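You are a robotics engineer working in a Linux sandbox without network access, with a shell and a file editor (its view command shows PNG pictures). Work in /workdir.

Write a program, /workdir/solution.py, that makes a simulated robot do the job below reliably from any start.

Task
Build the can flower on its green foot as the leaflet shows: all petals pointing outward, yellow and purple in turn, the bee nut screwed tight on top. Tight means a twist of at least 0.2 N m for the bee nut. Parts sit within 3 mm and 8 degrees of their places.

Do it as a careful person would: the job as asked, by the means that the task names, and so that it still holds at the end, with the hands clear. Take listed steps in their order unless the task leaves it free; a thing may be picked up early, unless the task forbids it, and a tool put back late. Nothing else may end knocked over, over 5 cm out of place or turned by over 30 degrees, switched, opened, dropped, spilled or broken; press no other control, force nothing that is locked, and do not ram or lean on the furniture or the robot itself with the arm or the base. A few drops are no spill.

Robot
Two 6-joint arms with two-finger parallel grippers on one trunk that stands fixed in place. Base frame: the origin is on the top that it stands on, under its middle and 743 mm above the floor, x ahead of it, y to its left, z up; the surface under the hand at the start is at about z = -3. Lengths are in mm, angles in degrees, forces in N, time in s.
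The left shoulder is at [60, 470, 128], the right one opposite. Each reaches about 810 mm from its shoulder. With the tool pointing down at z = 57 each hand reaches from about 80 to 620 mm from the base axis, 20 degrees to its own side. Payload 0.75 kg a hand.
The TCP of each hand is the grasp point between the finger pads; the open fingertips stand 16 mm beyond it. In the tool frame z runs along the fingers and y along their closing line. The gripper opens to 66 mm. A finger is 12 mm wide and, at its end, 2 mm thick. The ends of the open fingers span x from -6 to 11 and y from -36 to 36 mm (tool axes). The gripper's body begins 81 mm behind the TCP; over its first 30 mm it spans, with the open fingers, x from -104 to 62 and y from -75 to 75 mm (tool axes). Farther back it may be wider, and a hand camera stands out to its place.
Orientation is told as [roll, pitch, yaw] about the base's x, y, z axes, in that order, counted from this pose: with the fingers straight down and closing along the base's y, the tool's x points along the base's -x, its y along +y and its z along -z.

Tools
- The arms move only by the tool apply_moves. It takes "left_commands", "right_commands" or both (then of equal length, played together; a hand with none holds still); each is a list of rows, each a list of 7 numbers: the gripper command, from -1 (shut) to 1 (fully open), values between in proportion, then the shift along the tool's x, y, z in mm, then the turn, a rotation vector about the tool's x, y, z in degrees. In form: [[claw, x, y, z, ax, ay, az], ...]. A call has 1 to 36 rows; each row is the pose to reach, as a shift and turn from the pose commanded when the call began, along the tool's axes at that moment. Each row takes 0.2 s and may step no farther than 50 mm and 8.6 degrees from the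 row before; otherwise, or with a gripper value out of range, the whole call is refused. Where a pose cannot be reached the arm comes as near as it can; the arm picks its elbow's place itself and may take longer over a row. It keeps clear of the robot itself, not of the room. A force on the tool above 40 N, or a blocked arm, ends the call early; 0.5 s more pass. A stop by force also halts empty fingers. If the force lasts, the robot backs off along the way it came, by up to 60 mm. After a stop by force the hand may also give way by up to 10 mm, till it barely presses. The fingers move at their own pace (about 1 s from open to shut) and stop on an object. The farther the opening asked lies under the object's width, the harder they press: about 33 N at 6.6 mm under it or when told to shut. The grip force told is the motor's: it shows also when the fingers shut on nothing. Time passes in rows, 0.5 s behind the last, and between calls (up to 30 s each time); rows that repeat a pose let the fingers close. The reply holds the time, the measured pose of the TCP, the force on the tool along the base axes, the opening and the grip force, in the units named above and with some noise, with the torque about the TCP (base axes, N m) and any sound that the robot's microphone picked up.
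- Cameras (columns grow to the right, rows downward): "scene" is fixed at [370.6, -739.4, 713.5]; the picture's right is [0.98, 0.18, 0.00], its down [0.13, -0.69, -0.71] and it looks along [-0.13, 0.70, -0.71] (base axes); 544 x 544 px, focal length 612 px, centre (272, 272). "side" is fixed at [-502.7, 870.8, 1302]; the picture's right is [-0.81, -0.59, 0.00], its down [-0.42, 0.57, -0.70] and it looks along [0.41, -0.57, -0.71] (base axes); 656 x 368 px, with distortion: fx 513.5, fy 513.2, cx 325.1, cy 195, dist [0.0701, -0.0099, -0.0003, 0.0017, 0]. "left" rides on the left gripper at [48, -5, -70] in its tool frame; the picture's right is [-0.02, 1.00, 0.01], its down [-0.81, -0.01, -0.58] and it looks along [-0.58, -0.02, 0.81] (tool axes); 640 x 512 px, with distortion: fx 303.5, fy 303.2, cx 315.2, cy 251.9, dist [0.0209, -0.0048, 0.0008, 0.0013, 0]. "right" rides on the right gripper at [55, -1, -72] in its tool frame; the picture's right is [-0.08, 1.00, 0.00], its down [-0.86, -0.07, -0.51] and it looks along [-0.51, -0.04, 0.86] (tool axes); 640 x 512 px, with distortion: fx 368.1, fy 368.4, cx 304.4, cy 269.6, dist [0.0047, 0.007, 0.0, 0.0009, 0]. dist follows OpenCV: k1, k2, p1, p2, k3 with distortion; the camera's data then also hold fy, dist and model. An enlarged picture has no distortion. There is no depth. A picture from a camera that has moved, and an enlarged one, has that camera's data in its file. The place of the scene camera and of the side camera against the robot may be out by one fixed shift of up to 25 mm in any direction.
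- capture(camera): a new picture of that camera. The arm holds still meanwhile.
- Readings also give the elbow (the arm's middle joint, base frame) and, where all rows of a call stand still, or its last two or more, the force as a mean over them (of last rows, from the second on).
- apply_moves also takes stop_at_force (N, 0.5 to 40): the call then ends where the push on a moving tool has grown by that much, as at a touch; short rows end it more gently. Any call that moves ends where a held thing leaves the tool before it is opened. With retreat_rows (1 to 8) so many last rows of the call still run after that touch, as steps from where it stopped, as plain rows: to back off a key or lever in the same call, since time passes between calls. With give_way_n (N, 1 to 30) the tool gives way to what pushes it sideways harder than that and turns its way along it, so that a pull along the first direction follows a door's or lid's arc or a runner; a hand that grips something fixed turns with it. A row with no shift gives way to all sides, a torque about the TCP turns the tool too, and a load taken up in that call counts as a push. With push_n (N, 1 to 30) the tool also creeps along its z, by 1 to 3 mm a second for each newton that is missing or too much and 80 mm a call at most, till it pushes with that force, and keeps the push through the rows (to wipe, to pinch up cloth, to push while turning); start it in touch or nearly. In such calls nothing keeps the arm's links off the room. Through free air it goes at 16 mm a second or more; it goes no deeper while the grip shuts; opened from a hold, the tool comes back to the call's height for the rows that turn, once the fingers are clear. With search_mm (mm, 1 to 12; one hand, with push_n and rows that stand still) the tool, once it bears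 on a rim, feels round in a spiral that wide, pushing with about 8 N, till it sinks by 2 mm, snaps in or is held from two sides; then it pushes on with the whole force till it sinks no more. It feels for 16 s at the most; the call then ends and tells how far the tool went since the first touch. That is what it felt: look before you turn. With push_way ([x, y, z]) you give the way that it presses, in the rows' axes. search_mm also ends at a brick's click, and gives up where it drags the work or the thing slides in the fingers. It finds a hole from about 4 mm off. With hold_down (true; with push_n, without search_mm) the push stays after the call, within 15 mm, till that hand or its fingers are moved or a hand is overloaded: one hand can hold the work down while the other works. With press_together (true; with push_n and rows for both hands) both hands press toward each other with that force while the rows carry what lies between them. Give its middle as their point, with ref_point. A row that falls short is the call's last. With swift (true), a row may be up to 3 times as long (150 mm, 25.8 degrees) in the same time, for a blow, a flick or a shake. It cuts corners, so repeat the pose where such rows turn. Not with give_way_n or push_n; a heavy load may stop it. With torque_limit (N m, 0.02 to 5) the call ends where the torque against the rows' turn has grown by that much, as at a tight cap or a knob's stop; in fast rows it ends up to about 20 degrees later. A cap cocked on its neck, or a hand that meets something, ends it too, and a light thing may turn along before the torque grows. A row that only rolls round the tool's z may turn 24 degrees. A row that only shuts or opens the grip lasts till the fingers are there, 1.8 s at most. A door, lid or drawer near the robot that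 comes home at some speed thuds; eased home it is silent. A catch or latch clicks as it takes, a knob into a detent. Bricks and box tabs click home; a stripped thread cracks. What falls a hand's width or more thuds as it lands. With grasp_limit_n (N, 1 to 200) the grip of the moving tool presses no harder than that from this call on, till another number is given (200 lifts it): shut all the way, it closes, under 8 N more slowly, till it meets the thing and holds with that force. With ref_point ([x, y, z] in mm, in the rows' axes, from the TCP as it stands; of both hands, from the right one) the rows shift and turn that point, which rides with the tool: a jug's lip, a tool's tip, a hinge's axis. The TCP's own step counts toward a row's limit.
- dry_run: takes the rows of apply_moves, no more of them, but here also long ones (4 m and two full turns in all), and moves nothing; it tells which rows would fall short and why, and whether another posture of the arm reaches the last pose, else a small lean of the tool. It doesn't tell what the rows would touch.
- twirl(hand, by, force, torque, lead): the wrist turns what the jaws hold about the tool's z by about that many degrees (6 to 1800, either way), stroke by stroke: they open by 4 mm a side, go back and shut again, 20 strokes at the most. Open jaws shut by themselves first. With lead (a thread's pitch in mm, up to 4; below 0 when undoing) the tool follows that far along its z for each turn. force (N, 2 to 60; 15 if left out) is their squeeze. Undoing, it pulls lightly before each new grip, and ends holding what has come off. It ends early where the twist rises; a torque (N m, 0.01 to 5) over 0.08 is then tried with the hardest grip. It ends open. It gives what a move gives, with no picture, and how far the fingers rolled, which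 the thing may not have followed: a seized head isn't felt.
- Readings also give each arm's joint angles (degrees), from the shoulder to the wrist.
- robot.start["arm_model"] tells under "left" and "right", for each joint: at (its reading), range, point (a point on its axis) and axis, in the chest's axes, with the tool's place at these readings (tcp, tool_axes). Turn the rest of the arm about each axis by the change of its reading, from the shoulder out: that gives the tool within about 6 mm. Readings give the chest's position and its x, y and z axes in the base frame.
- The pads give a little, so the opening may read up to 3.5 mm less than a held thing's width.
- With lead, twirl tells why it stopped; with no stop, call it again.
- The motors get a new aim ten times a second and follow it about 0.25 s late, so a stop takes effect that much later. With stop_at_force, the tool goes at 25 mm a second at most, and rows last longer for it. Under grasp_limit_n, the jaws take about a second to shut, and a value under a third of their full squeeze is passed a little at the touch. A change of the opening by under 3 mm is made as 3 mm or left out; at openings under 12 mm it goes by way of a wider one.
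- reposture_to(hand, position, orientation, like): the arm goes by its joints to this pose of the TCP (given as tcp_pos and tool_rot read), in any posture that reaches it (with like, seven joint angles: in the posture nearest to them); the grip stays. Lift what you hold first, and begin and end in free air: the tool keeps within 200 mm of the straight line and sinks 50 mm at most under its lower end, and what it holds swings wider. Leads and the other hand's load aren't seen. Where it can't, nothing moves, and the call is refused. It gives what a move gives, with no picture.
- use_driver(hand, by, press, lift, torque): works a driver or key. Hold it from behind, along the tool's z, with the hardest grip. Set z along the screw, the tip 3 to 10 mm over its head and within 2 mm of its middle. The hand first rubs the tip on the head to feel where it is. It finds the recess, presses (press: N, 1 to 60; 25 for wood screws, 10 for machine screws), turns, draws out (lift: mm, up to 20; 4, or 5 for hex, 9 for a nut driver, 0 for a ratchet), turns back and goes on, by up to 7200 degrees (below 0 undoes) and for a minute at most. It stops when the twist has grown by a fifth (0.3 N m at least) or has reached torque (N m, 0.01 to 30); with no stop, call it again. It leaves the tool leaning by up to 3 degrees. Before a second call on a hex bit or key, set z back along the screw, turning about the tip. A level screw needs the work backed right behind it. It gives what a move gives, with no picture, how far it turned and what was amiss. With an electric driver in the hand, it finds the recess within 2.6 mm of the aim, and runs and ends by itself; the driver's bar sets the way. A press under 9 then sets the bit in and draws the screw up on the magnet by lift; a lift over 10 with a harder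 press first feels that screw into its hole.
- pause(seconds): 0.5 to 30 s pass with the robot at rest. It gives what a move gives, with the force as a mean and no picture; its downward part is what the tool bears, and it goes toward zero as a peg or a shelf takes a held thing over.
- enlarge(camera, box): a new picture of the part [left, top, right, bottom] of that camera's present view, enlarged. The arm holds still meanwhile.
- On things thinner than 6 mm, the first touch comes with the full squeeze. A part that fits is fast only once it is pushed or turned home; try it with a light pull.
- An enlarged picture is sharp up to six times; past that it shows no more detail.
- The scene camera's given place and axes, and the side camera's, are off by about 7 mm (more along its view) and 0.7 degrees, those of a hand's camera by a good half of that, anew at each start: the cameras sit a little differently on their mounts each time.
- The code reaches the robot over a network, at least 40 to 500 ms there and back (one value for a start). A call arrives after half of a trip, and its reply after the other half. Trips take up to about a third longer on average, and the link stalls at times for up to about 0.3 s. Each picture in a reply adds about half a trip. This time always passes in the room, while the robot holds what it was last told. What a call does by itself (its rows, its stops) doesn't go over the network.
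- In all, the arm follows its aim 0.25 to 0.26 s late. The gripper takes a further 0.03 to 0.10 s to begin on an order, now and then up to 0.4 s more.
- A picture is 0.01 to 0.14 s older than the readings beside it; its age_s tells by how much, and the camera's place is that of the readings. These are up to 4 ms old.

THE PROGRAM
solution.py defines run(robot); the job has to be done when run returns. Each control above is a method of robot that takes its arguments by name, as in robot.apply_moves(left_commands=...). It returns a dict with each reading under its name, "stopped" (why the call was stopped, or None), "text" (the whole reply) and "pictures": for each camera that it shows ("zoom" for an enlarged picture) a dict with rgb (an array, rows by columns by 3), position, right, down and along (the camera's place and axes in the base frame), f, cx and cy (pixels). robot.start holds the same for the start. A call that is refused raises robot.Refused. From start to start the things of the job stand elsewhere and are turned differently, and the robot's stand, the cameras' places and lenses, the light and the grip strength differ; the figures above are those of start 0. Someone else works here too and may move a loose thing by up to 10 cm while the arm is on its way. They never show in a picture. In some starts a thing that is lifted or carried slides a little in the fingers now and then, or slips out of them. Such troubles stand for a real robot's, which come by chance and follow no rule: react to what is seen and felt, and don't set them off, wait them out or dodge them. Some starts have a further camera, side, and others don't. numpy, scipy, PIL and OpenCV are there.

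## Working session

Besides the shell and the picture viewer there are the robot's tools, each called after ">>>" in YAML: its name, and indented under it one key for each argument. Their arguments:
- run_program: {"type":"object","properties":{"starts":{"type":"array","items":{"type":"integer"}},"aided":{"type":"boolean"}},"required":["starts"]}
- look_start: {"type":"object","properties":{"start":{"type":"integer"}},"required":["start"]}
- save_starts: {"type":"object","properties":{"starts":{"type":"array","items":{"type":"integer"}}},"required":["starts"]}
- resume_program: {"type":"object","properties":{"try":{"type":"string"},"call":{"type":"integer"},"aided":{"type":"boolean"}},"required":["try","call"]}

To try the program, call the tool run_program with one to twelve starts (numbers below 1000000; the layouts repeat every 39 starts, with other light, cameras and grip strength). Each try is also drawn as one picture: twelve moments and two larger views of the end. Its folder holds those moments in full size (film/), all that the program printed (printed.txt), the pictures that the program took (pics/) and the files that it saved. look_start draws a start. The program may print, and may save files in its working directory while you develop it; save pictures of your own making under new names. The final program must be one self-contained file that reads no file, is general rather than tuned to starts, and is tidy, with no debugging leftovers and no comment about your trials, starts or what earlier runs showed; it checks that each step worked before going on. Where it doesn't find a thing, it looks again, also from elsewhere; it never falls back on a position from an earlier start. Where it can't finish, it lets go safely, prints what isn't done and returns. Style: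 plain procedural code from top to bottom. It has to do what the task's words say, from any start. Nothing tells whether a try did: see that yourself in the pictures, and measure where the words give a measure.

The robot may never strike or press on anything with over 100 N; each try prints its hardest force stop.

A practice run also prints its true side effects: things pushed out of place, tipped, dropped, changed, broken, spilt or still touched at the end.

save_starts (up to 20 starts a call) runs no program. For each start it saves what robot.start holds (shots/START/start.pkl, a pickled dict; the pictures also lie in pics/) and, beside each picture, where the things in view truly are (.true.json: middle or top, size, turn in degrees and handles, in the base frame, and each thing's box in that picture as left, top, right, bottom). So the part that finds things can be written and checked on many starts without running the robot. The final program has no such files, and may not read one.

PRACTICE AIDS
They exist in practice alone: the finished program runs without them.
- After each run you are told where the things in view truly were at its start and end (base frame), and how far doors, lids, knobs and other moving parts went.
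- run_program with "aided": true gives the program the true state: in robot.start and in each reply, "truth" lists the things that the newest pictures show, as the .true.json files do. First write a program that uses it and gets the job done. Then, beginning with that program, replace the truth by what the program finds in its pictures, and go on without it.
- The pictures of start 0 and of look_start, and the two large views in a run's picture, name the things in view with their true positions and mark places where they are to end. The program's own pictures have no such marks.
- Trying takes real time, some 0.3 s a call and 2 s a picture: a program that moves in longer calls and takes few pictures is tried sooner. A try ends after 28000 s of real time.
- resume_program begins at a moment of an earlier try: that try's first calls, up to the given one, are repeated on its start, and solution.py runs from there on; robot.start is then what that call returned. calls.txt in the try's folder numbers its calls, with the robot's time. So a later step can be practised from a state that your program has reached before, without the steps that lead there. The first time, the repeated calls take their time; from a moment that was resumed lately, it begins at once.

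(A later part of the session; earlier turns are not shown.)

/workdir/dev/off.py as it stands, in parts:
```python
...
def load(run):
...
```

```bash
cd /workdir && cat src/65_looking.py dev/full.py dev/hooks.py
```

```text
# ---------------------------------------------------------------- looking at known parts, and for missing ones

LOOKING_GAP = 44.0


def best_views(hand, poses, costs, points, part=None):
    """Joint readings for up to three of the tool poses that are free, cheap and show the points well."""
    poses, mount, lens = np.array(poses), ARMS[hand]["mount"], ARMS[hand]["lens"]
    joints = joints_for(hand, poses)
    free = np.flatnonzero(joint_room(joints) > 2)
    if len(free):
        free = free[clearances(hand, poses[free], obstacles()) > 9]
    own, others = hand_screens(hand, np.eye(4), coming_gap(hand)), part_screens(points.mean(0), part)
    ranked, views = [], []
    for i in sorted(free, key=lambda i: costs[i]):
        if len(ranked) > 24 and costs[i] > sorted(ranked)[8][0]:
            break
        camera = poses[i] @ mount
        shown = points[inside(lens, pixels(lens, moved(inv(camera), points)), 14)]
        shown = shown[unscreened(moved(inv(poses[i]), shown), mount[:3, 3], own, 2.0)]
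        share = unscreened(shown, camera[:3, 3], others).sum() / len(points)
        ranked.append((costs[i] + 1 - share + 2 * max(0.3 - share, 0), i))
    for _, i in sorted(ranked):
        if all(norm(poses[i, :3, 3] - poses[taken, :3, 3]) > 45 for taken in views):
            views.append(i)
    return list(joints[views[:3]])


def close_views(hand, near, part, points=None):
    """Views of a part from close by, with the tool turned nearly as it is in a given pose."""
    if points is None:
        skin = SHAPES[part["kind"]]["skin"]
        points = moved(part["pose"], skin[::1 + len(skin) // 50, :3])
    steps = np.array(list(itertools.product(range(-75, 26, 25), range(-210, 211, 35), (25, 45, 75, 110), (0, 18))))
    poses = [near @ turn("y", -tilt) @ shift(x, y, -back) for x, y, back, tilt in steps]
    views = best_views(hand, poses, norm(steps * [1.2, 1.2, 1, 3], axis=1) / 420, points, part)
    if not views:
        raise Setback(f"the {part['kind']} cannot be seen from there")
    return views


def overviews(hand, place, tilts=(12, 30, 48), sides=(-50, 50)):
    """Views of the table round a place, from different sides."""
    place = np.r_[place[:2], WORLD["table"]]
    points = place + np.vstack([circle(radius, 0, 12) for radius in (25, 70, 115)])
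    away = bearing(place - ARMS[hand]["shoulder"])
    steps = np.array(list(itertools.product(tilts, range(0, 360, 45), (240, 310), (0, -33, 33))))
    views = []
    for side in sides:
        poses = [shift(*place) @ turn("z", away + side) @ turn("y", 180 - tilt) @ turn("z", roll) @ shift(z=-distance)
                 @ turn("y", aside) @ turn("x", -10) @ inv(ARMS[hand]["mount"]) for tilt, roll, distance, aside in steps]
        views += best_views(hand, poses, (steps[:, 0] + np.abs(steps[:, 3])) / 150, points)[:1]
    return views


def take_in(sighting):
    """Books a sighting: of a known part, or of one that is missing."""
    for part in parts_that_are("loose"):
        if same_part(part, sighting, 12):
            part["pose"] = levelled(part["kind"], sighting["pose"])
            return
    if (sighting["kind"], sighting["colour"]) in wanted() and evidence([sighting]) > 1:
        lost = [part for part in parts_that_are("lost", kind=sighting["kind"]) if part["colour"] == sighting["colour"]]
        if not lost:
            WORLD["parts"].append(new_part(sighting))
        (lost or WORLD["parts"])[-1].update(state="loose", pose=levelled(sighting["kind"], sighting["pose"]))


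def levelled(kind, pose):
    """A round part that is seen nearly upright stands upright."""
    return aligned(pose, UP) if "petal" not in kind and pose[2, 2] > 0.995 else pose


def stray_patches(picture, colour, least):
    """The patches of a colour that no known part accounts for."""
    known = parts_mask(picture, [part for part in parts_that_are("loose", "built") if part["colour"] == colour])
    return patches(~grown(~grown(colour_mask(picture, colour), 2), 2) & ~grown(known, picture["focal"] / 80), least)


def look_on_flower(hand, wide, kind, colour):
    """The best sighting, if any, of a part that has fallen onto the flower or under it."""
    ledges = [0.0] + [part["pose"][2, 3] - WORLD["table"] + 6 for part in parts_that_are("built")
                      if part["kind"] in ("foot", "leaves", *PETAL_OF)]
    sightings = []
    for outline in map(outline_of, stray_patches(wide, colour, 60)[:3]):
        levels = [level for level in ledges if norm((on_level(wide, outline, level).mean(0) - rod_top())[:2]) < 125]
        if levels:
            close = zoom_on(hand, on_level(wide, outline, levels[0]), 30)
            for patch, level, thorough in itertools.product(stray_patches(close, colour, 150)[:1], levels, (False, True)):
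                sightings.append(recognise(close, kind, colour, patch, thorough, level=level))
    return sorted(filter(None, sightings), key=lambda sighting: sighting["score"])[-1:]


def search_from(hand, joints, sort):
    if sort in wanted() and clearances(hand, [pose_at(hand, joints)], obstacles())[0] > 9:
        travel(hand, joints)
        if ARMS[hand]["gap"] < FULL_GAP:
            set_gap(hand, FULL_GAP)
        wide, sightings = look_round(hand, thorough=True)
        for sighting in sightings:
            take_in(sighting)
        for sighting in look_on_flower(hand, wide, *sort) if sort in wanted() and parts_that_are("built") else ():
            take_in(sighting)


def search(sort):
    """Looks for the missing parts of a kind and colour: where they were last seen, under the flower, then all over.

    A part that was let go in its place, and is found nowhere else, is taken to be hidden there.
    """
    kind, looks = sort[0], []
    for part in parts_that_are("lost", kind=kind):
        place = middle_of(part)
        hands = sorted(HANDS, key=lambda hand: norm(tool_pose(hand)[:3, 3] - place))
        looks += [(hand, joints) for hand in hands for joints in overviews(hand, place)]
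    for hand in HANDS if looks and parts_that_are("built") else ():
        looks += [(hand, joints) for joints in overviews(hand, rod_top(), (52, 62), (-65, 0, 65))]
    for hand, joints in itertools.chain(looks, *SURVEYS):
        attempt(search_from, hand, joints, sort)
    for part in parts_that_are("lost", kind=kind):
        if "seat" in part and part["colour"] == sort[1]:
            print(f"A {kind} could not be checked.")
            part.update(state="built", pose=part.pop("seat"), checked=np.inf)
    if sort in wanted():
        WORLD["sought"].append(sort)
        raise Setback(f"a {kind} is not found")


def swing_of_petals(picture, disc):
    """By how much the petals of a disc have swung round the rod, as their colours tell it."""
    swings, load, back = np.arange(-60, 60), ARMS[picture["hand"]]["load"], inv(camera_of(picture))
    held = [dict(load, pose=pose_at(picture["hand"], picture["joints"]) @ inv(load["grasp"]))] if load else []
    free, match = ~parts_mask(picture, held) & ~finger_mask(picture), -np.abs(swings) / 200
    for petal in parts_that_are("built", kind=PETAL_OF[disc["kind"]]):
        shape, paint = SHAPES[petal["kind"]], (colour_mask(picture, petal["colour"]) - 0.6) * free
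        points = moved(inv(disc["pose"]) @ slot_pose(disc, petal["slot"]), shape["skin"][shape["painted"], :3])
        for i, swing in enumerate(swings):
            spots = pixels(picture, moved(back @ disc["pose"] @ turn("z", swing), points))
            match[i] += np.mean(values_at(paint, spots) * inside(picture, spots))
    return swings[match.argmax()]


def slot_match(picture, disc, twists):
    """For each twist of a disc, how clearly the picture shows the edges of its empty slots: from 0 to 1."""
    follow_anchor(disc)
    local = inv(camera_of(picture)) @ disc["pose"]
    edges = seen_edges(picture, disc["kind"], disc["pose"], screens_in(picture, middle_of(disc), disc))[0]
    slots = edges[edges[:, 8] + edges[:, 11] > 1.99]
    if len(slots) < 14:
        return np.zeros(len(twists))
    strengths = np.array([contrasts(picture, *drawn_edges(picture, local @ turn("z", twist), slots), 1.5)[1].max(1)
                          for twist in twists])
    return (strengths / (strengths + 4)).mean(1)


def turn_to_slots(picture, disc):
    """Finds how a disc on the rod is turned: by its empty slots, if need be after a rough guess by its petals.

    Tells whether it is sure of that.
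    """
    kind, seen = disc["kind"], disc["pose"]
    planted, swing = len(parts_that_are("built", kind=PETAL_OF[kind])), swing_of_petals(picture, disc)
    twists = np.linspace(-1, 1, 81) * (12 if planted else 30)
    for guess in (swing, 0):
        disc["pose"] = seen @ turn("z", guess)
        if planted == 6:
            return True
        pose = disc["pose"] @ turn("z", twists[slot_match(picture, disc, twists).argmax()])
        disc["pose"] = fit_pose(picture, kind, pose, screens_in(picture, middle_of(disc), disc), 0.5, (1.0, 2.0))["pose"]
        if slot_match(picture, disc, [0])[0] > 0.6:
            return True
    disc["pose"] = seen
    follow_anchor(disc)
    return False


def sightings_near(picture, part):
    """Tries for a known part that has shifted a little, fallen over, or slid in the hand that offers it."""
    kind, colour = part["kind"], part["colour"]
    if offering_hands():
        poses = slid_poses(kind, part["pose"], tool_pose(offering_hands()[0]))
        return [best_fit(picture, kind, colour, poses, part, reach=5.0, slack=(4.0, 8.0))]
    sightings = [refind(picture, part)]
    if part["state"] == "loose":
        free = ~parts_mask(picture, [near for near in parts_that_are("loose", "built") if near is not part])
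        paint = patches(colour_mask(picture, colour) & free & grown(parts_mask(picture, [part]), 90), 200)
        sightings += [recognise(picture, kind, colour, patch, rare, part) for patch in paint[:1] for rare in (False, True)]
    return sightings


def look_at(hand, part, margin=9.0):
    """Measures a part anew from where the hand is."""
    kind, colour = part["kind"], part["colour"]
    picture = zoom_on(hand, moved(part["pose"], SHAPES[kind]["hull"]), margin)
    sighting = best_fit(picture, kind, colour, [part["pose"]], part, reach=3.0, slack=(3.0, 3.0))
    if not sighting or sighting["score"] < 0.72:
        sighting = max(filter(None, [sighting, *sightings_near(picture, part)]), key=lambda rival: rival["score"], default=None)
    if not sighting or sighting["shown"] < (0.12 if kind in PETAL_OF else 0.2):
        return False
    part["pose"] = twisted_like(kind, sighting["pose"], part["pose"])
    if kind == "foot":
        eye = camera_of(picture)[:3, 3]
        top = eye + (rod_top() - eye) * (WORLD["table"] - eye[2]) / (part["pose"][2, 3] - eye[2])
        part["pose"] = frame(aligned(part["pose"], UP)[:3, :3], top - UP * SHAPES["foot"]["height"])
    elif part["state"] == "built" and kind in PETAL_OF:
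        return turn_to_slots(picture, part)
    else:
        part["pose"] = levelled(kind, part["pose"])
    return True


def look_past_fingers(hand, disc):
    """Corrects a disc's pose by as much of it as shows from right over it."""
    picture = zoom_on(hand, moved(disc["pose"], SHAPES[disc["kind"]]["hull"]), 4.0)
    sighting = fit_pose(picture, disc["kind"], disc["pose"], screens_in(picture, middle_of(disc), disc), 1.5, (0.8, 0.3))
    if sighting["score"] > 0.7 and norm((sighting["pose"] - disc["pose"])[:3, 3]) < 1.8:
        disc["pose"] = sighting["pose"]


def go_and_look(hand, near, part, points=None):
    for joints in close_views(hand, near, part, points):
        travel(hand, joints)
        if look_at(hand, part):
            return True
    return False


def slid_poses(kind, pose, tool):
    """Poses that a held part may have come to: swung or slid in the fingers, spun, or tipped before they shut."""
    tip, base = tool @ shift(*FINGERTIP), pose @ shift(z=SHAPES[kind]["hull"][:, 2].min())
    changes = [turn("y", angle) for angle in (0, -7, 7, -14, 14, -22, 22, -32, 32, -44, 44)]
    for way in (-1, 1):
        changes += [turn("x", 8 * way), turn("z", 8 * way), shift(x=6 * way), shift(z=6 * way)]
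    spun = [pose @ turn("z", angle) for angle in (-12, 12, -24, 24, -36, 36, -48, 48)[:SHAPES[kind]["period"] // 15]]
    tipped = [base @ turn("y", angle) @ inv(base) @ pose for angle in (13, 26, -13)]
    return [tip @ change @ inv(tip) @ pose for change in changes] + spun + tipped


def look_in_hand(hand):
    """Measures how the part lies between the fingers, unless other things hide it."""
    part, tool = ARMS[hand]["load"], tool_pose(hand)
    kind, pose = part["kind"], tool @ inv(part["grasp"])
    picture = zoom_on(hand, moved(pose, SHAPES[kind]["hull"]), 6.0)
    points = moved(pose, seen_edges(picture, kind, pose, hand_screens(hand, tool, picture["gap"], part))[0][:, :3])
    if unscreened(points, camera_of(picture)[:3, 3], part_screens(pose[:3, 3], part)).sum() < 0.5 * len(points):
        return False
    sighting = None
    for poses, reach, slack in (([pose], 0.5, 1.0), ([pose], 2.5, 2.0), (slid_poses(kind, pose, tool), 5.0, 4.0)):
        if not sighting or sighting["score"] < (0.75 if reach > 3 else 0.85):
            rival = best_fit(picture, kind, None, poses, part, reach=reach, slack=(slack, 2 * slack))
            if rival and (not sighting or rival["score"] > sighting["score"] + 0.04):
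                sighting = rival
    if sighting:
        part["grasp"] = inv(twisted_like(kind, sighting["pose"], pose)) @ pose_at(hand, picture["joints"])
    return bool(sighting)


PATIENCE=16
_bf0=build_flower
def build_flower():
    dbg(WORLD['calibration'],wanted(),[ARMS[h]['finger_score'] for h in HANDS],round(time.time()-T0),round(time.process_time())); _bf0()
def run(robot):
    try: _run(robot)
    except Exception as e: print(repr(e)[:100]); DBG.write(traceback.format_exc())
    finally: finish()

# ======== development hooks
import pickle, time, os, sys
np.set_printoptions(precision=2, suppress=True, linewidth=200)
LOG = []; COUNT = dict(calls=0, pics=0); T0 = time.time(); DBG = open('dbg.txt', 'w', buffering=1)
def dbg(*a): print('[%d %.0fs p%d]' % (COUNT['calls'], LINK['last']['t'], COUNT['pics'] - 1), *a, file=DBG)
_call = call
def _strip(r):
    d = {a: b for a, b in r.items() if a != 'pictures'}
    if r.get('pictures'): d['pictures'] = {c: {a: b for a, b in p.items() if a != 'rgb'} for c, p in r['pictures'].items()}
    return d
def call(name, **k):
    if not LOG: LOG.append(('start', None, _strip(LINK['robot'].start), {}))
    COUNT['calls'] += 1; r = _call(name, **k); d = _strip(r)
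    if r.get('pictures'):
        COUNT['pics'] += 1; d['npic'] = COUNT['pics']; d['q'] = {h: read_joints(h) for h in HANDS}
    if 'truth' in r: LINK['truth'] = r['truth']
    if r.get('stopped'): dbg('STOPPED', name, r['stopped'])
    for line in r.get('text', '').split('\n'):
        if 'sound' in line or 'heard' in line: dbg('SOUND', line)
    LOG.append((name, k, d, {h: ARMS[h]['command'] for h in HANDS}))
    return r
def note(*a): NOTES.append((COUNT['pics'] - 1, pickle.dumps(a)))
NOTES = []
def save_log(): pickle.dump(LOG, open('log.pkl', 'wb')); pickle.dump(NOTES, open('notes.pkl', 'wb'))
def snap(light=False):
    W = dict(WORLD)
    if light: W.update(fixed=None, parts=[dict(p, sightings=[{'hand': s['hand']} for s in p['sightings']]) for p in W['parts']], sightings=[{k: s[k] for k in ('hand', 'joints')} for s in W['sightings']], clutter=None)
    return W, ARMS
def checkpoint(): pickle.dump(snap(), open('state_%d.pkl' % COUNT['calls'], 'wb'))
_parts_in = parts_in
def parts_in(picture, outline, thorough=False):
    t = time.process_time(); r = _parts_in(picture, outline, thorough); note('parts_in', outline, thorough, r, snap(True))
    if WORLD['surveyed'] and r: dbg('    parts_in', outline.mean(0).round(), round(spread(outline)), [(s['kind'], s['colour'], '%.2f' % s['score']) for s in r], round(time.process_time() - t, 1))
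    return r
def desc(m):
    if not m: return 'NONE'
    g=m['grasp']; return '%.1f %s az %.0f lean %.0f steps %d'%(m['cost'],m['hand'][0],wrap(bearing(g[:3,1])-90),np.degrees(np.arctan2(g[2,0],-g[2,2])),m['steps'])
def _wrap(name, after):
    f = globals()[name]
    def g(*a, **k):
        ctx = after(*a, **k); next(ctx)
        try: r = f(*a, **k)
        except Setback as e:
            try: ctx.send(e)
            except StopIteration: pass
            raise
        try: ctx.send(r)
        except StopIteration: pass
        return r
    globals()[name] = g
FITS = []
def _bf(*a, **k):
    r = yield
    FITS.append(r)
_wrap('best_fit', _bf)
def _fits(): return [('%.2f/%.2f' % (s['score'], s['shown']) if s else None) for s in FITS]
def _idx(part): return [p is part for p in WORLD['parts']].index(True)
def _la(hand, part, *a, **k):
    FITS.clear(); b = part['pose']; before = pickle.dumps(snap(True)); r = yield
    dbg('  look_at', part['kind'], r, _fits(), (part['pose'] - b)[:3, 3].round(1), six_of(inv(b) @ part['pose'])[3:].round(1)); note('look_at', hand, _idx(part), list(FITS), pickle.loads(before))
_wrap('look_at', _la)
def _lh(hand, *a, **k):
    FITS.clear(); part = ARMS[hand]['load']; b = inv(part['grasp']); before = pickle.dumps(snap(True)); r = yield
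    n = inv(part['grasp']); dbg('  in_hand', r, _fits(), 'gap', finger_gap(hand), (n - b)[:3, 3].round(1), rot_vector(n[:3, :3] @ b[:3, :3].T).round(1)); note('in_hand', hand, _idx(part), list(FITS), pickle.loads(before))
_wrap('look_in_hand', _lh)
def _co(part, move):
    if part['state'] == 'loose': checkpoint(); save_log()
    dbg('MOVE', part['kind'], part['colour'], part['state'], part['pose'][:3, 3].round(), 'tilt %.0f' % angle_between(part['pose'][:3, 2], UP), desc(move), move['place'].get('slot', move['place']['pose'][:3, 3].round() if 'taker' in move['place'] else '')); r = yield
    pass
_wrap('carry_out', _co)
def _di(hand, goal, point, free=True):
    m = miss_of(hand, goal, point); r = yield
    dbg('    dip', '' if free else 'push', round(m[2], 1), miss_of(hand, goal, point).round(1))
_wrap('dip', _di)
def _se(hand, goal, point, across, *a, **k):
    c = COUNT['calls']; m = miss_of(hand, goal, point); r = yield
    dbg('    settle', r or across, COUNT['calls'] - c, m.round(1), miss_of(hand, goal, point).round(1) if COUNT['calls'] > c else '')
_wrap('settle', _se)
def _gl(hand, goal, step=12.0, rest=1, free=True, **k):
    r = yield
    if not free and rest: dbg('    push', miss_of(hand, goal, FINGERTIP).round(1), LINK['last'][hand + '_ft_force'])
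_wrap('glide', _gl)
def restore(robot, f):
    W, A = pickle.load(open('/workdir/runs/' + f, 'rb')); LINK.update(robot=robot, last=robot.start); WORLD.update(W); ARMS.update(A); build_shapes(W['scale'])
def _ts():
    r = yield
    if isinstance(r, Setback): dbg('STEP-SETBACK', r)
_wrap('take_step', _ts)
for _n in ('search', 'set_aside', 'note_slip', 'find_flower'):
    def _w(*a, _n=_n, **k):
        c = COUNT['calls']; r = yield
        if COUNT['calls'] > c: dbg(_n.upper(), a[0], r, 'calls', COUNT['calls'] - c)
    _wrap(_n, _w)
_search0 = search
def search(kind):
    if COUNT['pics'] > 1300: raise RuntimeError('too many pictures')
    return _search0(kind)
def _ro(hand, start, angles, force, *a, **k):
    r = yield
    b = [p for p in WORLD['parts'] if p['kind'] == 'bee'][0]
    dbg('    screw', round(angles[-1]), 'T', r, miss_of(hand, start, FINGERTIP).round(1), 'Fz', LINK['last'][hand + '_ft_force'][2], 'gap', finger_gap(hand), 'rise %.1f' % b.get('rise', 0))
_wrap('screw', _ro)
def _ti(*a):
    checkpoint(); r = yield
_wrap('tighten', _ti)
import traceback
def attempt(act, *a, **k):
    try: act(*a, **k)
    except Setback as e:
        if act is not take_step: dbg('SETBACK', act.__name__, e)
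    except (ValueError, IndexError, cv2.error): dbg('ERROR', traceback.format_exc())
for _n in ('inspect', 'confirm', 'screw_nut', 'look_on_flower'):
    def _w(*a, _n=_n, **k):
        c = COUNT['calls']
        if _n in ('inspect', 'screw_nut'): checkpoint(); dbg(_n.upper())
        r = yield
        if r: dbg(_n.upper(), r if not isinstance(r, list) else [(s['score'], s['pose'][:3, 3]) for s in r])
    _wrap(_n, _w)
_run = run
def finish():
    checkpoint(); save_log(); dbg('END', kinds_due()[:1], len(kinds_due()), [p['twist'] for p in WORLD['parts'] if p['kind'] == 'bee']); print(COUNT, round(time.time() - T0), round(time.process_time()))
_take_step = take_step
def take_step():
    if time.time() - T0 > 4500: raise RuntimeError('too long')
    return _take_step()
def _lp(hand, disc):
    b = disc['pose']; r = yield
    dbg('  past', '%.2f/%.2f' % (LAST[0]['score'], LAST[0]['shown']), (LAST[0]['pose'] - b)[:3, 3].round(1))
_wrap('look_past_fingers', _lp)
LAST = [None, None]
def _fp(picture, kind, pose, *a, **k):
    r = yield
    LAST[:] = r, pose
_wrap('fit_pose', _fp)
def _lr(hand, near):
    r = yield
    if not r: dbg('  tip', '%.2f/%.2f' % (LAST[0]['score'], LAST[0]['shown']), (rod_top() - LAST[1][:3, 3]).round(1)); note('tip', hand, 0, [LAST[0]], snap(True))
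_wrap('look_at_rod', _lr)
def _tu(hand, disc):
    b = disc['pose']; r = yield
    if disc['pose'] is not b: dbg('  TRUE_UP', round(wrap(bearing(disc['pose'][:3, 0]) - bearing(b[:3, 0])), 1))
_wrap('true_up', _tu)
def _tr(hand, goal, *a, **k):
    if goal is not PARKED:
        c = clearances(hand, [pose_at(hand, goal)], obstacles())[0]
        if c < 0 or joint_room(goal) < 0: dbg('   TIGHTGOAL', round(c, 1), round(joint_room(goal), 1))
    r = yield
_wrap('travel', _tr)
```

```bash
cd /workdir && cat src/70_planning.py
```

```text
# ---------------------------------------------------------------- choosing grasps, and places to take a new grasp

# For each kind: the width at which it is gripped, and the height of the fingertips on it.
GRIPS = {"bead": (18, 14), "leaves": (15.9, 4.5), "large disc": (20, 14.5), "spacer": (20, 5.5), "dome": (28, 3.6),
         "small disc": (20, 14.5), "bee": (26, 4.5), "large petal": (11.8, 3.5), "small petal": (11.8, 3.5),
         "foot": (5.8, 62)}
# Leans of the tool from a part's axis, each with how far the fingertips' lower corner stays short of that axis.
LEANS = ((0, 5.1), (8, 4.6), (16, 3.8), (25, 3.0), (35, 2.2), (45, 1.5), (42, 3.3), (54, 1.9), (65, 0.4), (78, -1.7))
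PLAY = 8.0
REGRASP_COST = 7.0


def grip_width(kind):
    return GRIPS[kind][0] * WORLD["scale"]


def grasp_of(azimuth, lean, short):
    """The tool's pose in a part's frame, with the fingertips' lower corners beside its origin."""
    side = -1 if lean < 0 else 1
    corner = FINGERTIP - [side * finger_section(0)[0], 0, 0]
    return turn("z", azimuth) @ shift(side * short) @ turn("y", 180 + lean) @ shift(*-corner)


def knob_height(kind, grasp):
    """How low the fingertips can take a petal's knob and still be clear of its blade and of the disc."""
    rim = [[x * half, side * (gap / 2 + setback), -back] for back in (0, 3, 7, 12, 20) for side in (-1, 1)
           for half, setback, thickness in [finger_section(back)] for x in np.linspace(-1, 1, 7)
           for gap in (grip_width(kind), grip_width(kind) + PLAY + 2 * thickness)]
    x, y, z = moved(grasp, FINGERTIP + rim).T
    return max(3.3, (1.8 + 0.25 * x - z)[(x > 0) & (np.abs(y) < 2.5 + 0.5 * x)].max(initial=0))


def petal_grasps(kind, azimuth, lean, short):
    """Grasps of a petal, with their costs: by its knob, by its tab, and by the faces of its blade."""
    grasp, grasps = grasp_of(azimuth, lean, short), []
    height = knob_height(kind, grasp)
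    contact = height + max(short, 0) * np.tan(np.radians(abs(lean)))
    if contact < 8.2 * WORLD["scale"]:
        cost = (lean / 32) ** 2 + 0.35 * (contact - 3.3) ** 2 + 3 * np.sin(np.radians(azimuth)) ** 4 + 4 * (abs(lean) > 40)
        grasps.append((shift(z=height + np.clip((7 - contact) / 2.5, 0, 1.2)) @ grasp, cost))
    if azimuth % 180 == 90 and abs(lean) < 60:
        by_tab = grasp_of(azimuth, lean, min(short, 90 / max(abs(lean), 1) - 1))
        grasps.append((turn("x", 180) @ shift(z=1.6) @ by_tab, 2.0))
    if azimuth % 180 == 0 and abs(lean) < 40:
        widest = BLADE_ROOT @ shift(0.6 * BLADE_LENGTH[kind])
        grasps += [(widest @ turn("x", edge) @ grasp, 2.5 + (lean / 32) ** 2) for edge in (-90, 90)]
    return grasps


def by_blade(grasp):
    return norm(moved(grasp, FINGERTIP)[:2]) > 20


def grasps_for(kind):
    """The grasps of a kind of part, and how awkward each is."""
    grasps, scale = [], WORLD["scale"]
    for azimuth, (lean, short) in itertools.product(range(0, 360, 15), [*LEANS, *np.multiply(LEANS[1:], [-1, 1])]):
        grasp, cost = grasp_of(azimuth, lean, short), (lean / 32) ** 2
        if "petal" in kind:
            grasps += petal_grasps(kind, azimuth, lean, short)
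        elif (40 if kind == "foot" else 0) <= abs(lean) < 60 and (kind != "leaves" or abs(wrap(azimuth, 180)) <= 30):
            grasps.append((shift(z=GRIPS[kind][1] * scale) @ grasp, cost))
            if kind in ("dome", "leaves") and abs(lean) > 30:
                grasps.append((shift(z=7) @ turn("x", 180) @ grasp, 2.0))
    if "side" in SHAPES[kind]["rests"]:
        waist = shift(z=SHAPES[kind]["corners"][0][:, 2].max() / 2)
        grasps += [(waist @ turn("z", azimuth) @ turn("y", angle) @ shift(*3 * UP - FINGERTIP), 2.0)
                   for azimuth, angle in itertools.product(range(0, 360, 15), (-90, -72, -54, 54, 72, 90))]
    return np.array([grasp for grasp, _ in grasps]), np.array([cost for _, cost in grasps])


def tool_ways(place, grasps):
    """The tool poses that are passed on the way to and from a place, for each grasp."""
    tools = place["pose"] @ grasps
    ways = [shift(z=rise) @ tools for rise in place["rises"]]
    return ways + [ways[0] @ shift(z=-25)]


def reach_costs(place, grasps):
    """For each hand and grasp, how hard it is to reach a place; endless where it cannot be done."""
    costs = np.full((len(HANDS), len(grasps)), np.inf)
    fitting = (place["pose"] @ grasps)[:, 2, 2] < (-0.995 if place.get("upright") else -0.15)
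    if "taker" in place:
        tips = grasps[:, :3, :3] @ FINGERTIP + grasps[:, :3, 3]
        fitting &= (tips[:, 0] > 20) | (tips[:, 2] < 0)
    for hand in place.get("hands", HANDS) if fitting.any() else ():
        joints = np.array([joints_for(hand, tools) for tools in tool_ways(place, grasps[fitting])])
        room = np.where(np.ptp(joints, axis=0).max(1) < 70, joint_room(joints).min(0), 0)
        costs[HANDS.index(hand), fitting] = np.where(room > 3, place["cost"] + np.maximum(16 - room, 0) / 8, np.inf)
        if "slot" in place:
            costs[HANDS.index(hand)] += 3 * behind_rod(hand, shift(z=26) @ place["pose"], grasps)
    return costs


def behind_rod(hand, pose, grasps):
    """With which grasps the rod stands between the hand's camera and a part in this pose."""
    local = inv(foot()["pose"]) @ pose
    return behind((local @ grasps @ ARMS[hand]["mount"])[:, :3, 3], local[:3, 3], SHAPES["foot"]["planes"][1], 4.0)


def with_crowding(costs, place, grasps, gap, tree, least=0.6):
    """The costs of the grasps at a place, raised by how close to things they bring the arm."""
    rooms = np.where(np.isfinite(costs), 2.0, 0.0)
    for room, hand in zip(rooms, HANDS):
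        for tools in tool_ways(place, grasps):
            if (room > least).any():
                room[room > least] = np.minimum(room[room > least], ease(hand, tools[room > least], gap, tree))
    return costs + np.where(rooms > least, 4 * np.maximum(1.6 - rooms, 0) ** 2, np.inf)


def free_spots(part, tree):
    """Some roomy spots on the table, apart from each other and not far from the part and the foot."""
    cells = GRID[::4, ::4].reshape(-1, 2)
    cells = cells[(cells[:, 0] > 90) & (cells[:, 0] < 480) & (np.abs(cells[:, 1]) < 600)]
    room = cKDTree(tree.data[:, :2], balanced_tree=False).query(cells)[0] - SHAPES[part["kind"]]["radius"]
    detour = norm(cells - part["pose"][:2, 3], axis=1) + norm(cells - foot()["pose"][:2, 3], axis=1)
    spots = []
    for i in np.argsort(detour / 25 - np.minimum(room, 35)):
        if room[i] > 8 and len(spots) < 7 and all(norm(cells[i] - spot) > 100 for spot in spots):
            spots.append(cells[i])
    return spots


def table_places(part, tree):
    """The poses in which a part may be put down for a new grasp. An upright small petal easily falls over."""
    shape = SHAPES[part["kind"]]
    rests = [rest for name, rest in shape["rests"].items()
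             if name != "on its tab" and rest[2, 2] > part["pose"][2, 2] - 0.6]
    places = []
    for spot, rest, yaw in itertools.product(free_spots(part, tree), rests, range(0, 360, 30)):
        pose = turn("z", yaw) @ rest
        pose = shift(*spot - moved(pose, shape["middle"])[:2], WORLD["table"]) @ pose
        places.append(dict(pose=pose, rises=(0.0, 20.0), cost=4.0 * (part["kind"] == "small petal" and rest[2, 2] > 0.5)))
        if part["pose"][2, 2] < -0.5 and abs(rest[2, 2]) < 0.5:
            places.append(dict(pose=pose, rises=(6.5, 20.0), cost=1.0))
    return places


def cheapest_chain(start, goals, stops, own):
    """The cheapest way from the start to a goal, by way of three stops at most.

    Gives its cost, the first grasp, and the places after the start, the goals being numbered before the stops.
    """
    values, choices = [goals.min(0)], [goals.argmin(0)]
    onward = []
    for _ in range(3 if len(stops) else 0):
        leaving = stops + own + values[-1]
        arriving = stops + leaving.min(1, keepdims=True) + REGRASP_COST
        onward.append(leaving.argmin(1))
        values.append(arriving.min(0))
        choices.append(arriving.argmin(0))
    totals = start + np.array(values)
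    level, first = np.unravel_index(totals.argmin(), totals.shape)
    chain, grasp = [], first
    for step in range(level, 0, -1):
        chain.append(len(goals) + choices[step][grasp])
        grasp = onward[step - 1][choices[step][grasp]]
    return totals.min(), first, chain + [choices[0][grasp]]


def start_costs(part, grasps, own, added=()):
    """For each hand and grasp, how hard it is to have the part so now. The last grasp is the present one."""
    if part["state"] == "held":
        costs = np.full((len(HANDS), len(grasps)), np.inf)
        costs[[ARMS[hand]["load"] is part for hand in HANDS], -1] = 0
        return costs
    place = dict(pose=part["pose"], rises=(max(0.3 - lowest_point(part), 0), 16.0), cost=0.0)
    costs = reach_costs(place, grasps) + own + failure_costs(part, place, grasps)
    least = max(0.6 - 0.04 * part["setbacks"], 0.1)
    return with_crowding(costs, place, grasps, grip_width(part["kind"]) + PLAY, obstacles(part, added), least)


def failure_costs(part, place, grasps):
    """Makes tool poses dearer that are like those with which something went wrong."""
    costs, tools = np.zeros((len(HANDS), len(grasps))), place["pose"] @ grasps
    for hand, failed in part["failed"]:
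        alike = np.einsum("kij,ij->k", tools[:, :3, :3], failed[:3, :3]) > 2.75
        costs[HANDS.index(hand)] += 2.5 * alike * (norm(tools[:, :3, 3] - failed[:3, 3], axis=1) < 16)
    return costs


def plan(part, goals, regrasp=True):
    """The next move toward one of the goals: its cost, hand, grasp and place; None if there is no way."""
    grasps, own = grasps_for(part["kind"])
    grasps, own = np.concatenate([grasps, [part.get("grasp", grasps[0])]]), np.r_[own, np.inf]
    tree, gap = obstacles(part), grip_width(part["kind"]) + PLAY
    start = start_costs(part, grasps, own).ravel()
    places, costs, checked, total = [], [], set(), np.inf
    for more in (lambda: goals, lambda: table_places(part, tree))[:1 + regrasp]:
        if total > start.min() + REGRASP_COST + 1 or not places:
            places += more()
            costs += [reach_costs(place, grasps) + failure_costs(part, place, grasps) for place in places[len(costs):]]
        while goals:
            table = np.reshape(costs, (len(costs), -1))
            total, first, chain = cheapest_chain(start, table[:len(goals)], table[len(goals):], np.tile(own, 2))
            if total == np.inf or checked.issuperset(chain):
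                break
            for i in set(chain) - checked:
                costs[i] = with_crowding(costs[i], places[i], grasps, gap, tree, 0.1 if part["state"] == "held" else 0.6)
                checked.add(i)
    if total == np.inf:
        return None
    return dict(cost=total, hand=HANDS[first // len(grasps)], grasp=grasps[first % len(grasps)],
                place=places[chain[0]], steps=len(chain))


# ---------------------------------------------------------------- the flower, as it stands and as it is to be

SEAT_HEIGHT, PLATE_HEIGHT = 18.4, 10.0
SLOT_RADIUS = {"large disc": 34.0, "small disc": 28.0}
LONGEST_SLIDE = 36.0


def foot():
    return parts_that_are("built", kind="foot")[0]


def disc_for(petal):
    return next(part for part in parts_that_are("built") if PETAL_OF.get(part["kind"]) == petal["kind"])


def stacked():
    """The parts on the rod, from the lowest up."""
    return sorted((part for part in parts_that_are("built") if part["kind"] in STACK), key=lambda part: part["level"])


def anchor():
    """The part by which the flower is best located: its highest disc, or its foot."""
    return ([foot()] + [part for part in stacked() if part["kind"] in PETAL_OF])[-1]


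def rod_top():
    return moved(foot()["pose"], UP * SHAPES["foot"]["height"])


def seat_height(level):
    return SEAT_HEIGHT * WORLD["scale"] + sum(SHAPES[kind]["height"] for kind in STACK[:level])


def disc_yaw(kind):
    """How a disc is to be turned: two large petals lie over the leaves, and the small petals between the large."""
    guide, offset = ("leaves", 0) if kind == "large disc" else ("large disc", 30)
    return bearing(parts_that_are("built", kind=guide)[0]["pose"][:3, 0]) + offset


def rod_goals(level):
    """The poses in which a part may sit on the rod."""
    kind, seat = STACK[level], foot()["pose"][:3, 3] + UP * seat_height(level)
    yaws = disc_yaw(kind) + np.arange(0, 360, 60) if kind in PETAL_OF else np.arange(0, 360, 15)
    top = rod_top()[2] - seat[2]
    rises = np.linspace(np.clip(top - 90, 0, LONGEST_SLIDE) + 10 * (kind == "leaves"), top + 8, 3)
    hands = turning_hands(rod_top(), 12) if kind == "bee" else HANDS
    return [dict(pose=shift(*seat) @ turn("z", yaw), rises=rises, cost=0.0, level=level, upright=kind == "bee", hands=hands)
            for yaw in yaws]


def slot_pose(disc, number):
    return disc["pose"] @ turn("z", 60 * number) @ shift(*WORLD["scale"] * np.r_[SLOT_RADIUS[disc["kind"]], 0, PLATE_HEIGHT])


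def slot_goals(petal):
    """The empty slots that may take a petal, its own being the cheapest. The large petals' colours take turns."""
    planted = parts_that_are("built", kind=petal["kind"])
    numbers = set(range(6)) - {earlier["slot"] for earlier in planted}
    for earlier in planted if petal["kind"] == "large petal" else ():
        numbers = {number for number in numbers if (number - earlier["slot"]) % 2 == (petal["colour"] != earlier["colour"])}
    return [dict(pose=slot_pose(disc_for(petal), number), rises=(1.0, 18.0), cost=2.5 * (number != petal["slot"]), slot=number)
            for number in sorted(numbers)]


def meeting_places(petal):
    """Poses in the air in which one hand may offer a petal, for the other to take it by its knob and plant it."""
    grasps, own = grasps_for(petal["kind"])
    grasps, tree, gap = grasps[own < 0.3], obstacles(petal), grip_width(petal["kind"]) + PLAY
    planting = np.min([with_crowding(reach_costs(goal, grasps), goal, grasps, gap, tree) for goal in slot_goals(petal)], 0)
    spots = [np.array([x, y, WORLD["table"] + 80]) for x in (150, 260, 370) for y in range(-220, 221, 110)]
    places = []
    for spot, taker, (tilt, aside), spin in itertools.product(spots, HANDS, ((40, 0), (68, -40), (68, 40)), range(0, 360, 30)):
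        pose = shift(*spot) @ turn("z", bearing(ARMS[taker]["shoulder"] - spot) + aside) @ turn("y", tilt) @ turn("z", spin)
        if norm((spot - rod_top())[:2]) > 150 and tree.query(part_cloud(dict(petal, pose=pose))[::20])[0].min() > 20:
            place = dict(pose=pose, rises=(0.0, 16.0), cost=2.0, hands=[taker])
            cost = np.sort(with_crowding(reach_costs(place, grasps) + planting, place, grasps, gap, tree, 1.5), None)[3]
            places += [dict(place, cost=cost, hands=[other(taker)], taker=taker)] if cost < np.inf else []
    return places


def share_out_slots(petals):
    """Gives each of these loose petals an empty slot, so that all are easy to plant, and notes how hard that is."""
    kind, tree, ends = petals[0]["kind"], obstacles(), {}
    grasps, own = grasps_for(kind)
    table = np.full((len(petals), 6), 1000.0)
    for row, petal in zip(table, petals):
        start = np.minimum(start_costs(petal, grasps, own), 100)
        for goal in slot_goals(petal):
            if goal["slot"] not in ends:
                costs = reach_costs(dict(goal, cost=0.0), grasps)
                ends[goal["slot"]] = with_crowding(costs, goal, grasps, grip_width(kind) + PLAY, tree)
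            row[goal["slot"]] = min((start + ends[goal["slot"]]).min() - start.min(), 2 * REGRASP_COST)
    for i, number in zip(*linear_sum_assignment(table)):
        petals[i].update(slot=number, effort=table[i, number])


def flower_to_come(level):
    """Points on all that may stand out from the rod once it is filled up to this level."""
    clouds = []
    for below, kind in enumerate(STACK[:level]):
        pose = shift(*foot()["pose"][:3, 3] + UP * seat_height(below))
        for yaw in range(0, 180, 20) if kind == "leaves" else [0]:
            clouds.append(part_cloud(dict(kind=kind, pose=pose @ turn("z", yaw))))
        if kind in PETAL_OF:
            clouds += [part_cloud(dict(kind=PETAL_OF[kind], pose=slot_pose(dict(kind=kind, pose=pose), number / 3)))
                       for number in range(18)]
    return clouds
```

```bash
cd /workdir && cat dev/lg.sh dev/sb.sh; dev/lg.sh 048_start15 1020 1110 'settle' | cut -c1-150 | head -90
```

```text
#!/bin/bash
# usage: lg.sh run from to [grep -v pattern]
awk -v a=$2 -v b=$3 '{n=substr($1,2)+0; if(n>=a&&n<=b)print}' /workdir/runs/$1/dbg.txt | grep -Ev "${4:-XXXX}" | sed -E 's/ [0-9]+s p/ p/; s/-?0\. /0 /g; s/-?0\.\]/0]/g; s/ +/ /g; s/\[ /[/g; s/ \]/]/g; s/large petal/LP/g; s/small petal/SP/g; s/'"'"'//g; s/True/T/' | cut -c1-150
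#!/bin/bash
# setbacks of a run
for d in /workdir/runs/$1_start*; do echo "== ${d##*start}: $(grep -E "SETBACK|ERROR|Error|SOUND|SEARCH|SET_ASIDE|FIND_FL|END|GIVE" $d/dbg.txt | sed -E 's/ [0-9]+s p/p/; s/STEP-SETBACK //; s/the //g; s/large petal/LP/g; s/small petal/SP/g; s/ None calls [0-9]+//; s/ out of fingers//; s/ to its place//; s/there is //' | cut -c1-70 | head -${2:-26} | tr '\n' ' ')"; done
[1021 p380] screw 70 T 0.02 [0.3 -1.3 0] Fz -0.7 gap 23.2 rise 2.6
[1022 p380] screw 150 T 0.04 [-0.8 -0.7 0.1] Fz -0.5 gap 23.2 rise 2.6
[1023 p380] screw 210 T 0.02 [-2.3 -0.2 -0.2] Fz 0.4 gap 23.2 rise 2.6
[1024 p380] screw 270 T 0.06 [-2.5 0.7 -0.9] Fz 1.9 gap 23.2 rise 2.6
[1025 p380] screw 330 T 0.05 [-1.3 1.1 -1.] Fz 3.6 gap 23.2 rise 2.6
[1027 p380] screw 0 T 0.01 [-0.5 0.3 -0.5] Fz 2.8 gap 36.3 rise 2.6
[1028 p381] look_at bee T [0.81/1.00] [-0.8 1.1 -0.6] [0 0 0]
[1031 p381] screw 70 T 0.02 [0.4 -1.8 0.1] Fz 0.6 gap 23.2 rise 2.0
[1032 p381] screw 150 T 0.13 [-1.4 1. -0.7] Fz -0.5 gap 23.2 rise 2.0
[1034 p381] screw 0 T -0.02 [-0.2 0.4 -0.1] Fz -2.3 gap 36.3 rise 2.0
[1035 p382] look_at bee T [0.80/1.00] [0.7 4.2 -0.4] [0 0 0]
[1039 p382] dip 1.6 [0.1 -0.1 -0.2]
[1042 p382] dip push 6.0 [0 0.2 1.7]
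[1044 p382] screw 0 T -0.07 [0.1 -0.1 -0.1] Fz 7.2 gap 17.1 rise 1.5
[1045 p382] screw 0 T -0.09 [0.1 -0.1 -0.1] Fz 20.5 gap 17.1 rise 1.5
[1046 p382] screw 0 T -0.07 [0.2 -0.1 -0.2] Fz 20.7 gap 17.1 rise 1.5
[1047 p382] screw 0 T -0.11 [0.1 -0.2 -0.2] Fz 23.5 gap 17.1 rise 1.5
[1048 p382] STOPPED apply_moves stopped in row 2 (right hand): the force on the tool passed its limit at 40 N (the readings are from after the stop); 
[1048 p382] screw 0 T stopped in row 2 (right hand): the force on the tool passed its limit at 40 N (the readings are from after the stop); the comman
[1050 p382] SCREW_NUT stopped in row 2 (right hand): the force on the tool passed its limit at 40 N (the readings are from after the stop); the comman
[1050 p382] STEP-SETBACK stopped in row 2 (right hand): the force on the tool passed its limit at 40 N (the readings are from after the stop); the com
[1050 p382] SCREW_NUT
[1052 p383] look_at bee T [0.84/1.00] [-0.1 -0.1 0] [0 0 0]
[1055 p383] screw 70 T 0.17 [-0.9 0.6 0] Fz -0.6 gap 23.4 rise 1.6
[1057 p383] screw 0 T -0.01 [0.6 0.5 1.4] Fz 1.9 gap 36.4 rise 1.6
[1058 p384] look_at bee T [0.82/1.00] [-2.6 2.4 -0.3] [0 0 0]
[1061 p384] dip 2.0 [-0.4 1.2 -0.6]
[1070 p384] dip push 6.0 [0.6 0 3.6]
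[1072 p384] STOPPED apply_moves stopped in row 2 (right hand): the force on the tool passed its limit at 40 N (the readings are from after the stop); 
[1072 p384] screw 0 T stopped in row 2 (right hand): the force on the tool passed its limit at 40 N (the readings are from after the stop); the comman
[1074 p384] SCREW_NUT stopped in row 2 (right hand): the force on the tool passed its limit at 40 N (the readings are from after the stop); the comman
[1074 p384] STEP-SETBACK stopped in row 2 (right hand): the force on the tool passed its limit at 40 N (the readings are from after the stop); the com
[1074 p384] SCREW_NUT
[1076 p385] look_at bee T [0.84/1.00] [1.2 1.1 0.5] [0 0 0]
[1080 p385] screw 70 T 0.12 [-1.3 1.8 -1.1] Fz 0.9 gap 23.2 rise 1.7
[1081 p385] screw 150 T 0.08 [-1.7 1.5 -0.7] Fz -0.3 gap 23.4 rise 1.7
[1082 p385] screw 210 T 0.27 [1.1 -0.6 -1.7] Fz 2.5 gap 23.5 rise 1.7
[1084 p385] screw 0 T 0.01 [-0.5 1.5 1.6] Fz 3.0 gap 35.6 rise 1.7
[1085 p386] look_at bee T [0.81/1.00] [2.3 1. -0.3] [0 0 0]
[1096 p386] dip push 6.0 [0.1 -1.3 2.8]
[1098 p386] screw 0 T 0.05 [0.1 -0.2 -0.2] Fz 12.5 gap 16.9 rise 1.4
[1099 p386] STOPPED apply_moves stopped in row 2 (right hand): the force on the tool passed its limit at 40 N (the readings are from after the stop); 
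[1099 p386] screw 0 T stopped in row 2 (right hand): the force on the tool passed its limit at 40 N (the readings are from after the stop); the comman
[1101 p386] SCREW_NUT stopped in row 2 (right hand): the force on the tool passed its limit at 40 N (the readings are from after the stop); the comman
[1101 p386] STEP-SETBACK stopped in row 2 (right hand): the force on the tool passed its limit at 40 N (the readings are from after the stop); the com
[1101 p386] SCREW_NUT
[1103 p387] look_at bee T [0.82/1.00] [0.8 -0.6 0.6] [0 0 0]
[1106 p387] screw 70 T 0.2 [-0.5 1. 0.2] Fz 0.7 gap 23.2 rise 2.0
[1108 p387] screw 0 T 0.01 [0.2 0.1 1.3] Fz 3.1 gap 36.3 rise 2.0
[1109 p388] look_at bee T [0.65/1.00, 0.76/1.00] [-2.5 2.7 -0.5] [0 0 0]
```

```bash
cd /workdir && cat dev/tq.py; cat > dev/p1.py <<'EOF'
import pickle,sys,re,glob
import numpy as np
np.set_printoptions(precision=1,suppress=True,linewidth=200)
run=sys.argv[1]; a,b=int(sys.argv[2]),int(sys.argv[3])
L=pickle.load(open('/workdir/runs/%s/log.pkl'%run,'rb'))
for i in range(a,b+1):
    n,k,r,c=L[i]
    if n!='apply_moves': continue
    h='left' if 'left_commands' in k else 'right'
    rows=np.array(k[h+'_commands'])
    print(i,h[0],len(rows),rows[-1],'pos',r[h+'_tcp_pos'],'F',r[h+'_ft_force'],'T',r[h+'_ft_torque'],'q',np.array(r[h+'_joint angles'])[[0,1,3,4,5,6]], 'STOP' if r['stopped'] else '')
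EOF
python3 dev/p1.py 048_start15 1039 1049;python3 dev/p1.py 048_start15 1069 1073; python3 dev/p1.py 048_start15 1095 1100; python3 dev/tq.py 048
```

```text
import glob,re,sys
for f in sorted(sum([glob.glob(f'/workdir/runs/{r}_*/dbg.txt') for r in sys.argv[1:]],[])):
    Ls=[l for l in open(f) if ' screw ' in l and 'stopped' not in l]
    i=[j for j,l in enumerate(Ls) if ' screw 6 T' in l]
    if not i: continue
    S=Ls[i[0]:]; T=[float(re.search(r' T (\S+)',l).group(1)) for l in S if ' screw 0 ' not in l]
    print(f.split('/')[3][1:].replace('_start',':'),len(i),' '.join('%d'%(100*t) for t in T),'|',re.sub(r' +',' ',re.search(r'\[[^\]]*\] Fz.*',S[-1]).group(0)))
1039 r 4 [ 0.1  1.7 -0.8  9.  -0.1 -0.7  0. ] pos [357.5, -48.0, 163.3] F [-6.1, -7.8, -2.3] T [-0.1, -0.04, -0.03] q [  54.3   35.2   50.2    1.5   95.7 -165.1] 
1040 r 2 [-1.  -1.1  0.5 -7.6  0.2  0.7 -0. ] pos [357.3, -47.8, 163.4] F [-7.4, -10.5, -2.3] T [0.26, -0.25, 0.02] q [  54.3   35.2   50.2    1.5   95.8 -165.1] 
1041 r 2 [-0.3 -0.  -0.3 -0.1 -0.  -0.  -0.1] pos [357.2, -47.5, 164.0] F [-5.8, -7.7, -4.3] T [0.25, -0.26, -0.01] q [  54.3   35.2   50.     1.5   95.9 -165.1] 
1042 r 2 [-0.3  1.2 -0.2 13.2 -0.3 -1.4  0. ] pos [357.3, -47.2, 159.8] F [-3.7, -4.5, 1.8] T [0.0, -0.03, 0.03] q [  54.3   35.7   50.1    1.5   95.9 -165.1] 
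1043 r 2 [-1.  -1.  -0.1 -9.6  0.2  1.  -0. ] pos [357.7, -47.3, 159.9] F [-0.3, -0.2, 0.1] T [-0.08, -0.08, -0.04] q [  54.3   35.6   50.1    1.5   95.8 -164.9] 
1044 r 2 [-1.  -1.2  1.4 19.7 -0.7 -2.4  0.3] pos [357.8, -47.4, 159.8] F [-7.5, -8.9, 7.2] T [0.23, -0.46, -0.07] q [  54.3   35.8   49.8    1.5   96.1 -164.7] 
1045 r 2 [-1.   0.1  0.1  6.6 -0.2 -0.7  0. ] pos [357.8, -47.4, 159.8] F [3.6, 5.2, 20.5] T [-0.08, 0.02, -0.09] q [  54.2   35.7   49.9    1.5   96.  -164.7] 
1046 r 2 [-1.  -0.5  0.4  6.6 -0.3 -0.8  0. ] pos [357.8, -47.4, 159.7] F [0.3, 0.2, 20.7] T [0.21, -0.18, -0.07] q [  54.3   35.5   50.4    1.4   95.5 -164.6] 
1047 r 2 [-1.  -1.2  0.5  6.6 -0.2 -1.1  0.1] pos [357.8, -47.5, 159.7] F [-4.6, -5.6, 23.5] T [0.37, -0.43, -0.11] q [  54.3   35.5   50.4    1.4   95.6 -164.7] 
1048 r 2 [-1.  -0.5  0.2  6.6 -0.2 -0.9  0. ] pos [357.6, -47.3, 159.8] F [-7.0, -9.8, -1.5] T [0.39, -0.18, 0.03] q [  54.3   35.5   50.3    1.4   95.6 -164.7] STOP
1049 r 2 [  0.1  -0.   -0.4 -12.7   0.4   1.5  -0.1] pos [358.0, -47.1, 161.1] F [6.5, 8.5, -1.3] T [-0.03, 0.1, 0.04] q [  54.3   35.5   50.1    1.4   95.6 -164.7] 
1069 r 2 [-0.4 -0.3 -0.1  0.1  0.  -0.  -0.1] pos [353.6, -41.8, 162.0] F [3.4, 4.3, 1.0] T [-0.33, 0.12, 0.04] q [  55.2   36.2   48.7    1.    96.5 -104.2] 
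1070 r 2 [-0.4  0.5 -0.9 13.8 -1.5 -0.4  0. ] pos [354.2, -41.8, 159.6] F [-5.0, -7.5, 1.4] T [-0.18, -0.03, -0.04] q [  55.2   36.4   48.7    1.    96.4 -104.2] 
1071 r 2 [ -1.    0.1   1.  -11.5   1.3   0.3   0. ] pos [354.3, -41.0, 160.0] F [5.8, 8.5, 1.5] T [-0.39, 0.21, 0.07] q [  55.1   36.3   48.8    1.    96.1 -104.3] 
1072 r 2 [-1.  -0.3  0.6 19.2 -2.1 -0.6 -0. ] pos [354.6, -41.1, 160.0] F [7.1, 10.5, 4.8] T [-0.53, 0.23, 0.06] q [  55.2   36.4   48.8    0.8   96.1 -104.5] STOP
1073 r 2 [  0.1  -0.1  -0.3 -12.9   1.6   0.5  -0.1] pos [355.1, -40.1, 162.3] F [0.3, 1.2, -4.7] T [0.32, -0.09, 0.01] q [  55.2   36.4   48.4    0.8   96.2 -104.5] 
1095 r 2 [-0.3  0.   0.3  0.7 -0.1 -0.  -0. ] pos [358.3, -41.5, 162.6] F [-4.8, -6.6, -4.8] T [0.32, -0.18, -0.04] q [  54.8   37.1   47.     1.    97.3 -104.4] 
1096 r 2 [-0.3  1.1 -0.1 13.9 -1.6 -0.4  0.1] pos [358.5, -42.6, 159.4] F [-10.0, -15.4, -0.4] T [0.25, -0.1, 0.0] q [  54.7   37.5   46.9    1.    97.7 -104.4] 
1097 r 2 [ -1.    0.1   2.1 -10.3   0.8   0.2   0.1] pos [358.8, -42.8, 160.6] F [-3.2, -3.4, -0.3] T [0.15, -0.1, -0.02] q [  54.6   37.5   46.7    1.    97.8 -104.4] 
1098 r 2 [-1.   0.3  1.1 18.3 -2.2 -0.6  0.1] pos [358.8, -43.0, 160.4] F [3.7, 6.1, 12.5] T [-0.6, 0.28, 0.05] q [  54.7   37.3   47.1    0.8   97.5 -104.5] 
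1099 r 2 [-1.   0.   0.7  6.6 -0.8 -0.4  0.1] pos [359.0, -42.4, 160.2] F [-6.4, -8.5, -0.3] T [0.37, -0.22, 0.03] q [  54.7   37.4   46.9    0.8   97.5 -104.5] STOP
1100 r 2 [  0.1   0.   -0.  -12.5   1.5   0.5  -0.1] pos [358.8, -42.6, 161.0] F [6.6, 8.7, -1.2] T [0.14, 0.01, -0.01] q [  54.7   37.3   46.9    0.8   97.5 -104.5] 
48:15 1 11 21 33 45 | [-3.6 2. -0.6] Fz 21.5 gap 16.7 rise 1.5
48:22 1 25 37 45 | [-0.7 -0. -0.6] Fz 25.4 gap 17.1 rise 1.2
48:30 2 -6 -6 -11 6 15 40 | [-0. -0.3 -2. ] Fz 24.8 gap 17.6 rise 1.9
48:33 1 45 | [-0.3 0.2 -0.2] Fz 20.2 gap 17.1 rise 1.3
48:34 2 35 30 35 28 36 44 | [ 0. -0.9 -0.1] Fz 18.0 gap 17.0 rise 0.8
48:35 2 2 10 12 12 33 38 37 31 21 21 7 3 18 23 27 26 34 39 32 33 37 30 27 14 22 35 24 37 51 | [-0.8 1. -0.3] Fz 26.2 gap 17.8 rise 1.0
48:37 1 38 47 | [-0.7 -0. -0.6] Fz 29.8 gap 16.7 rise -4.0
```

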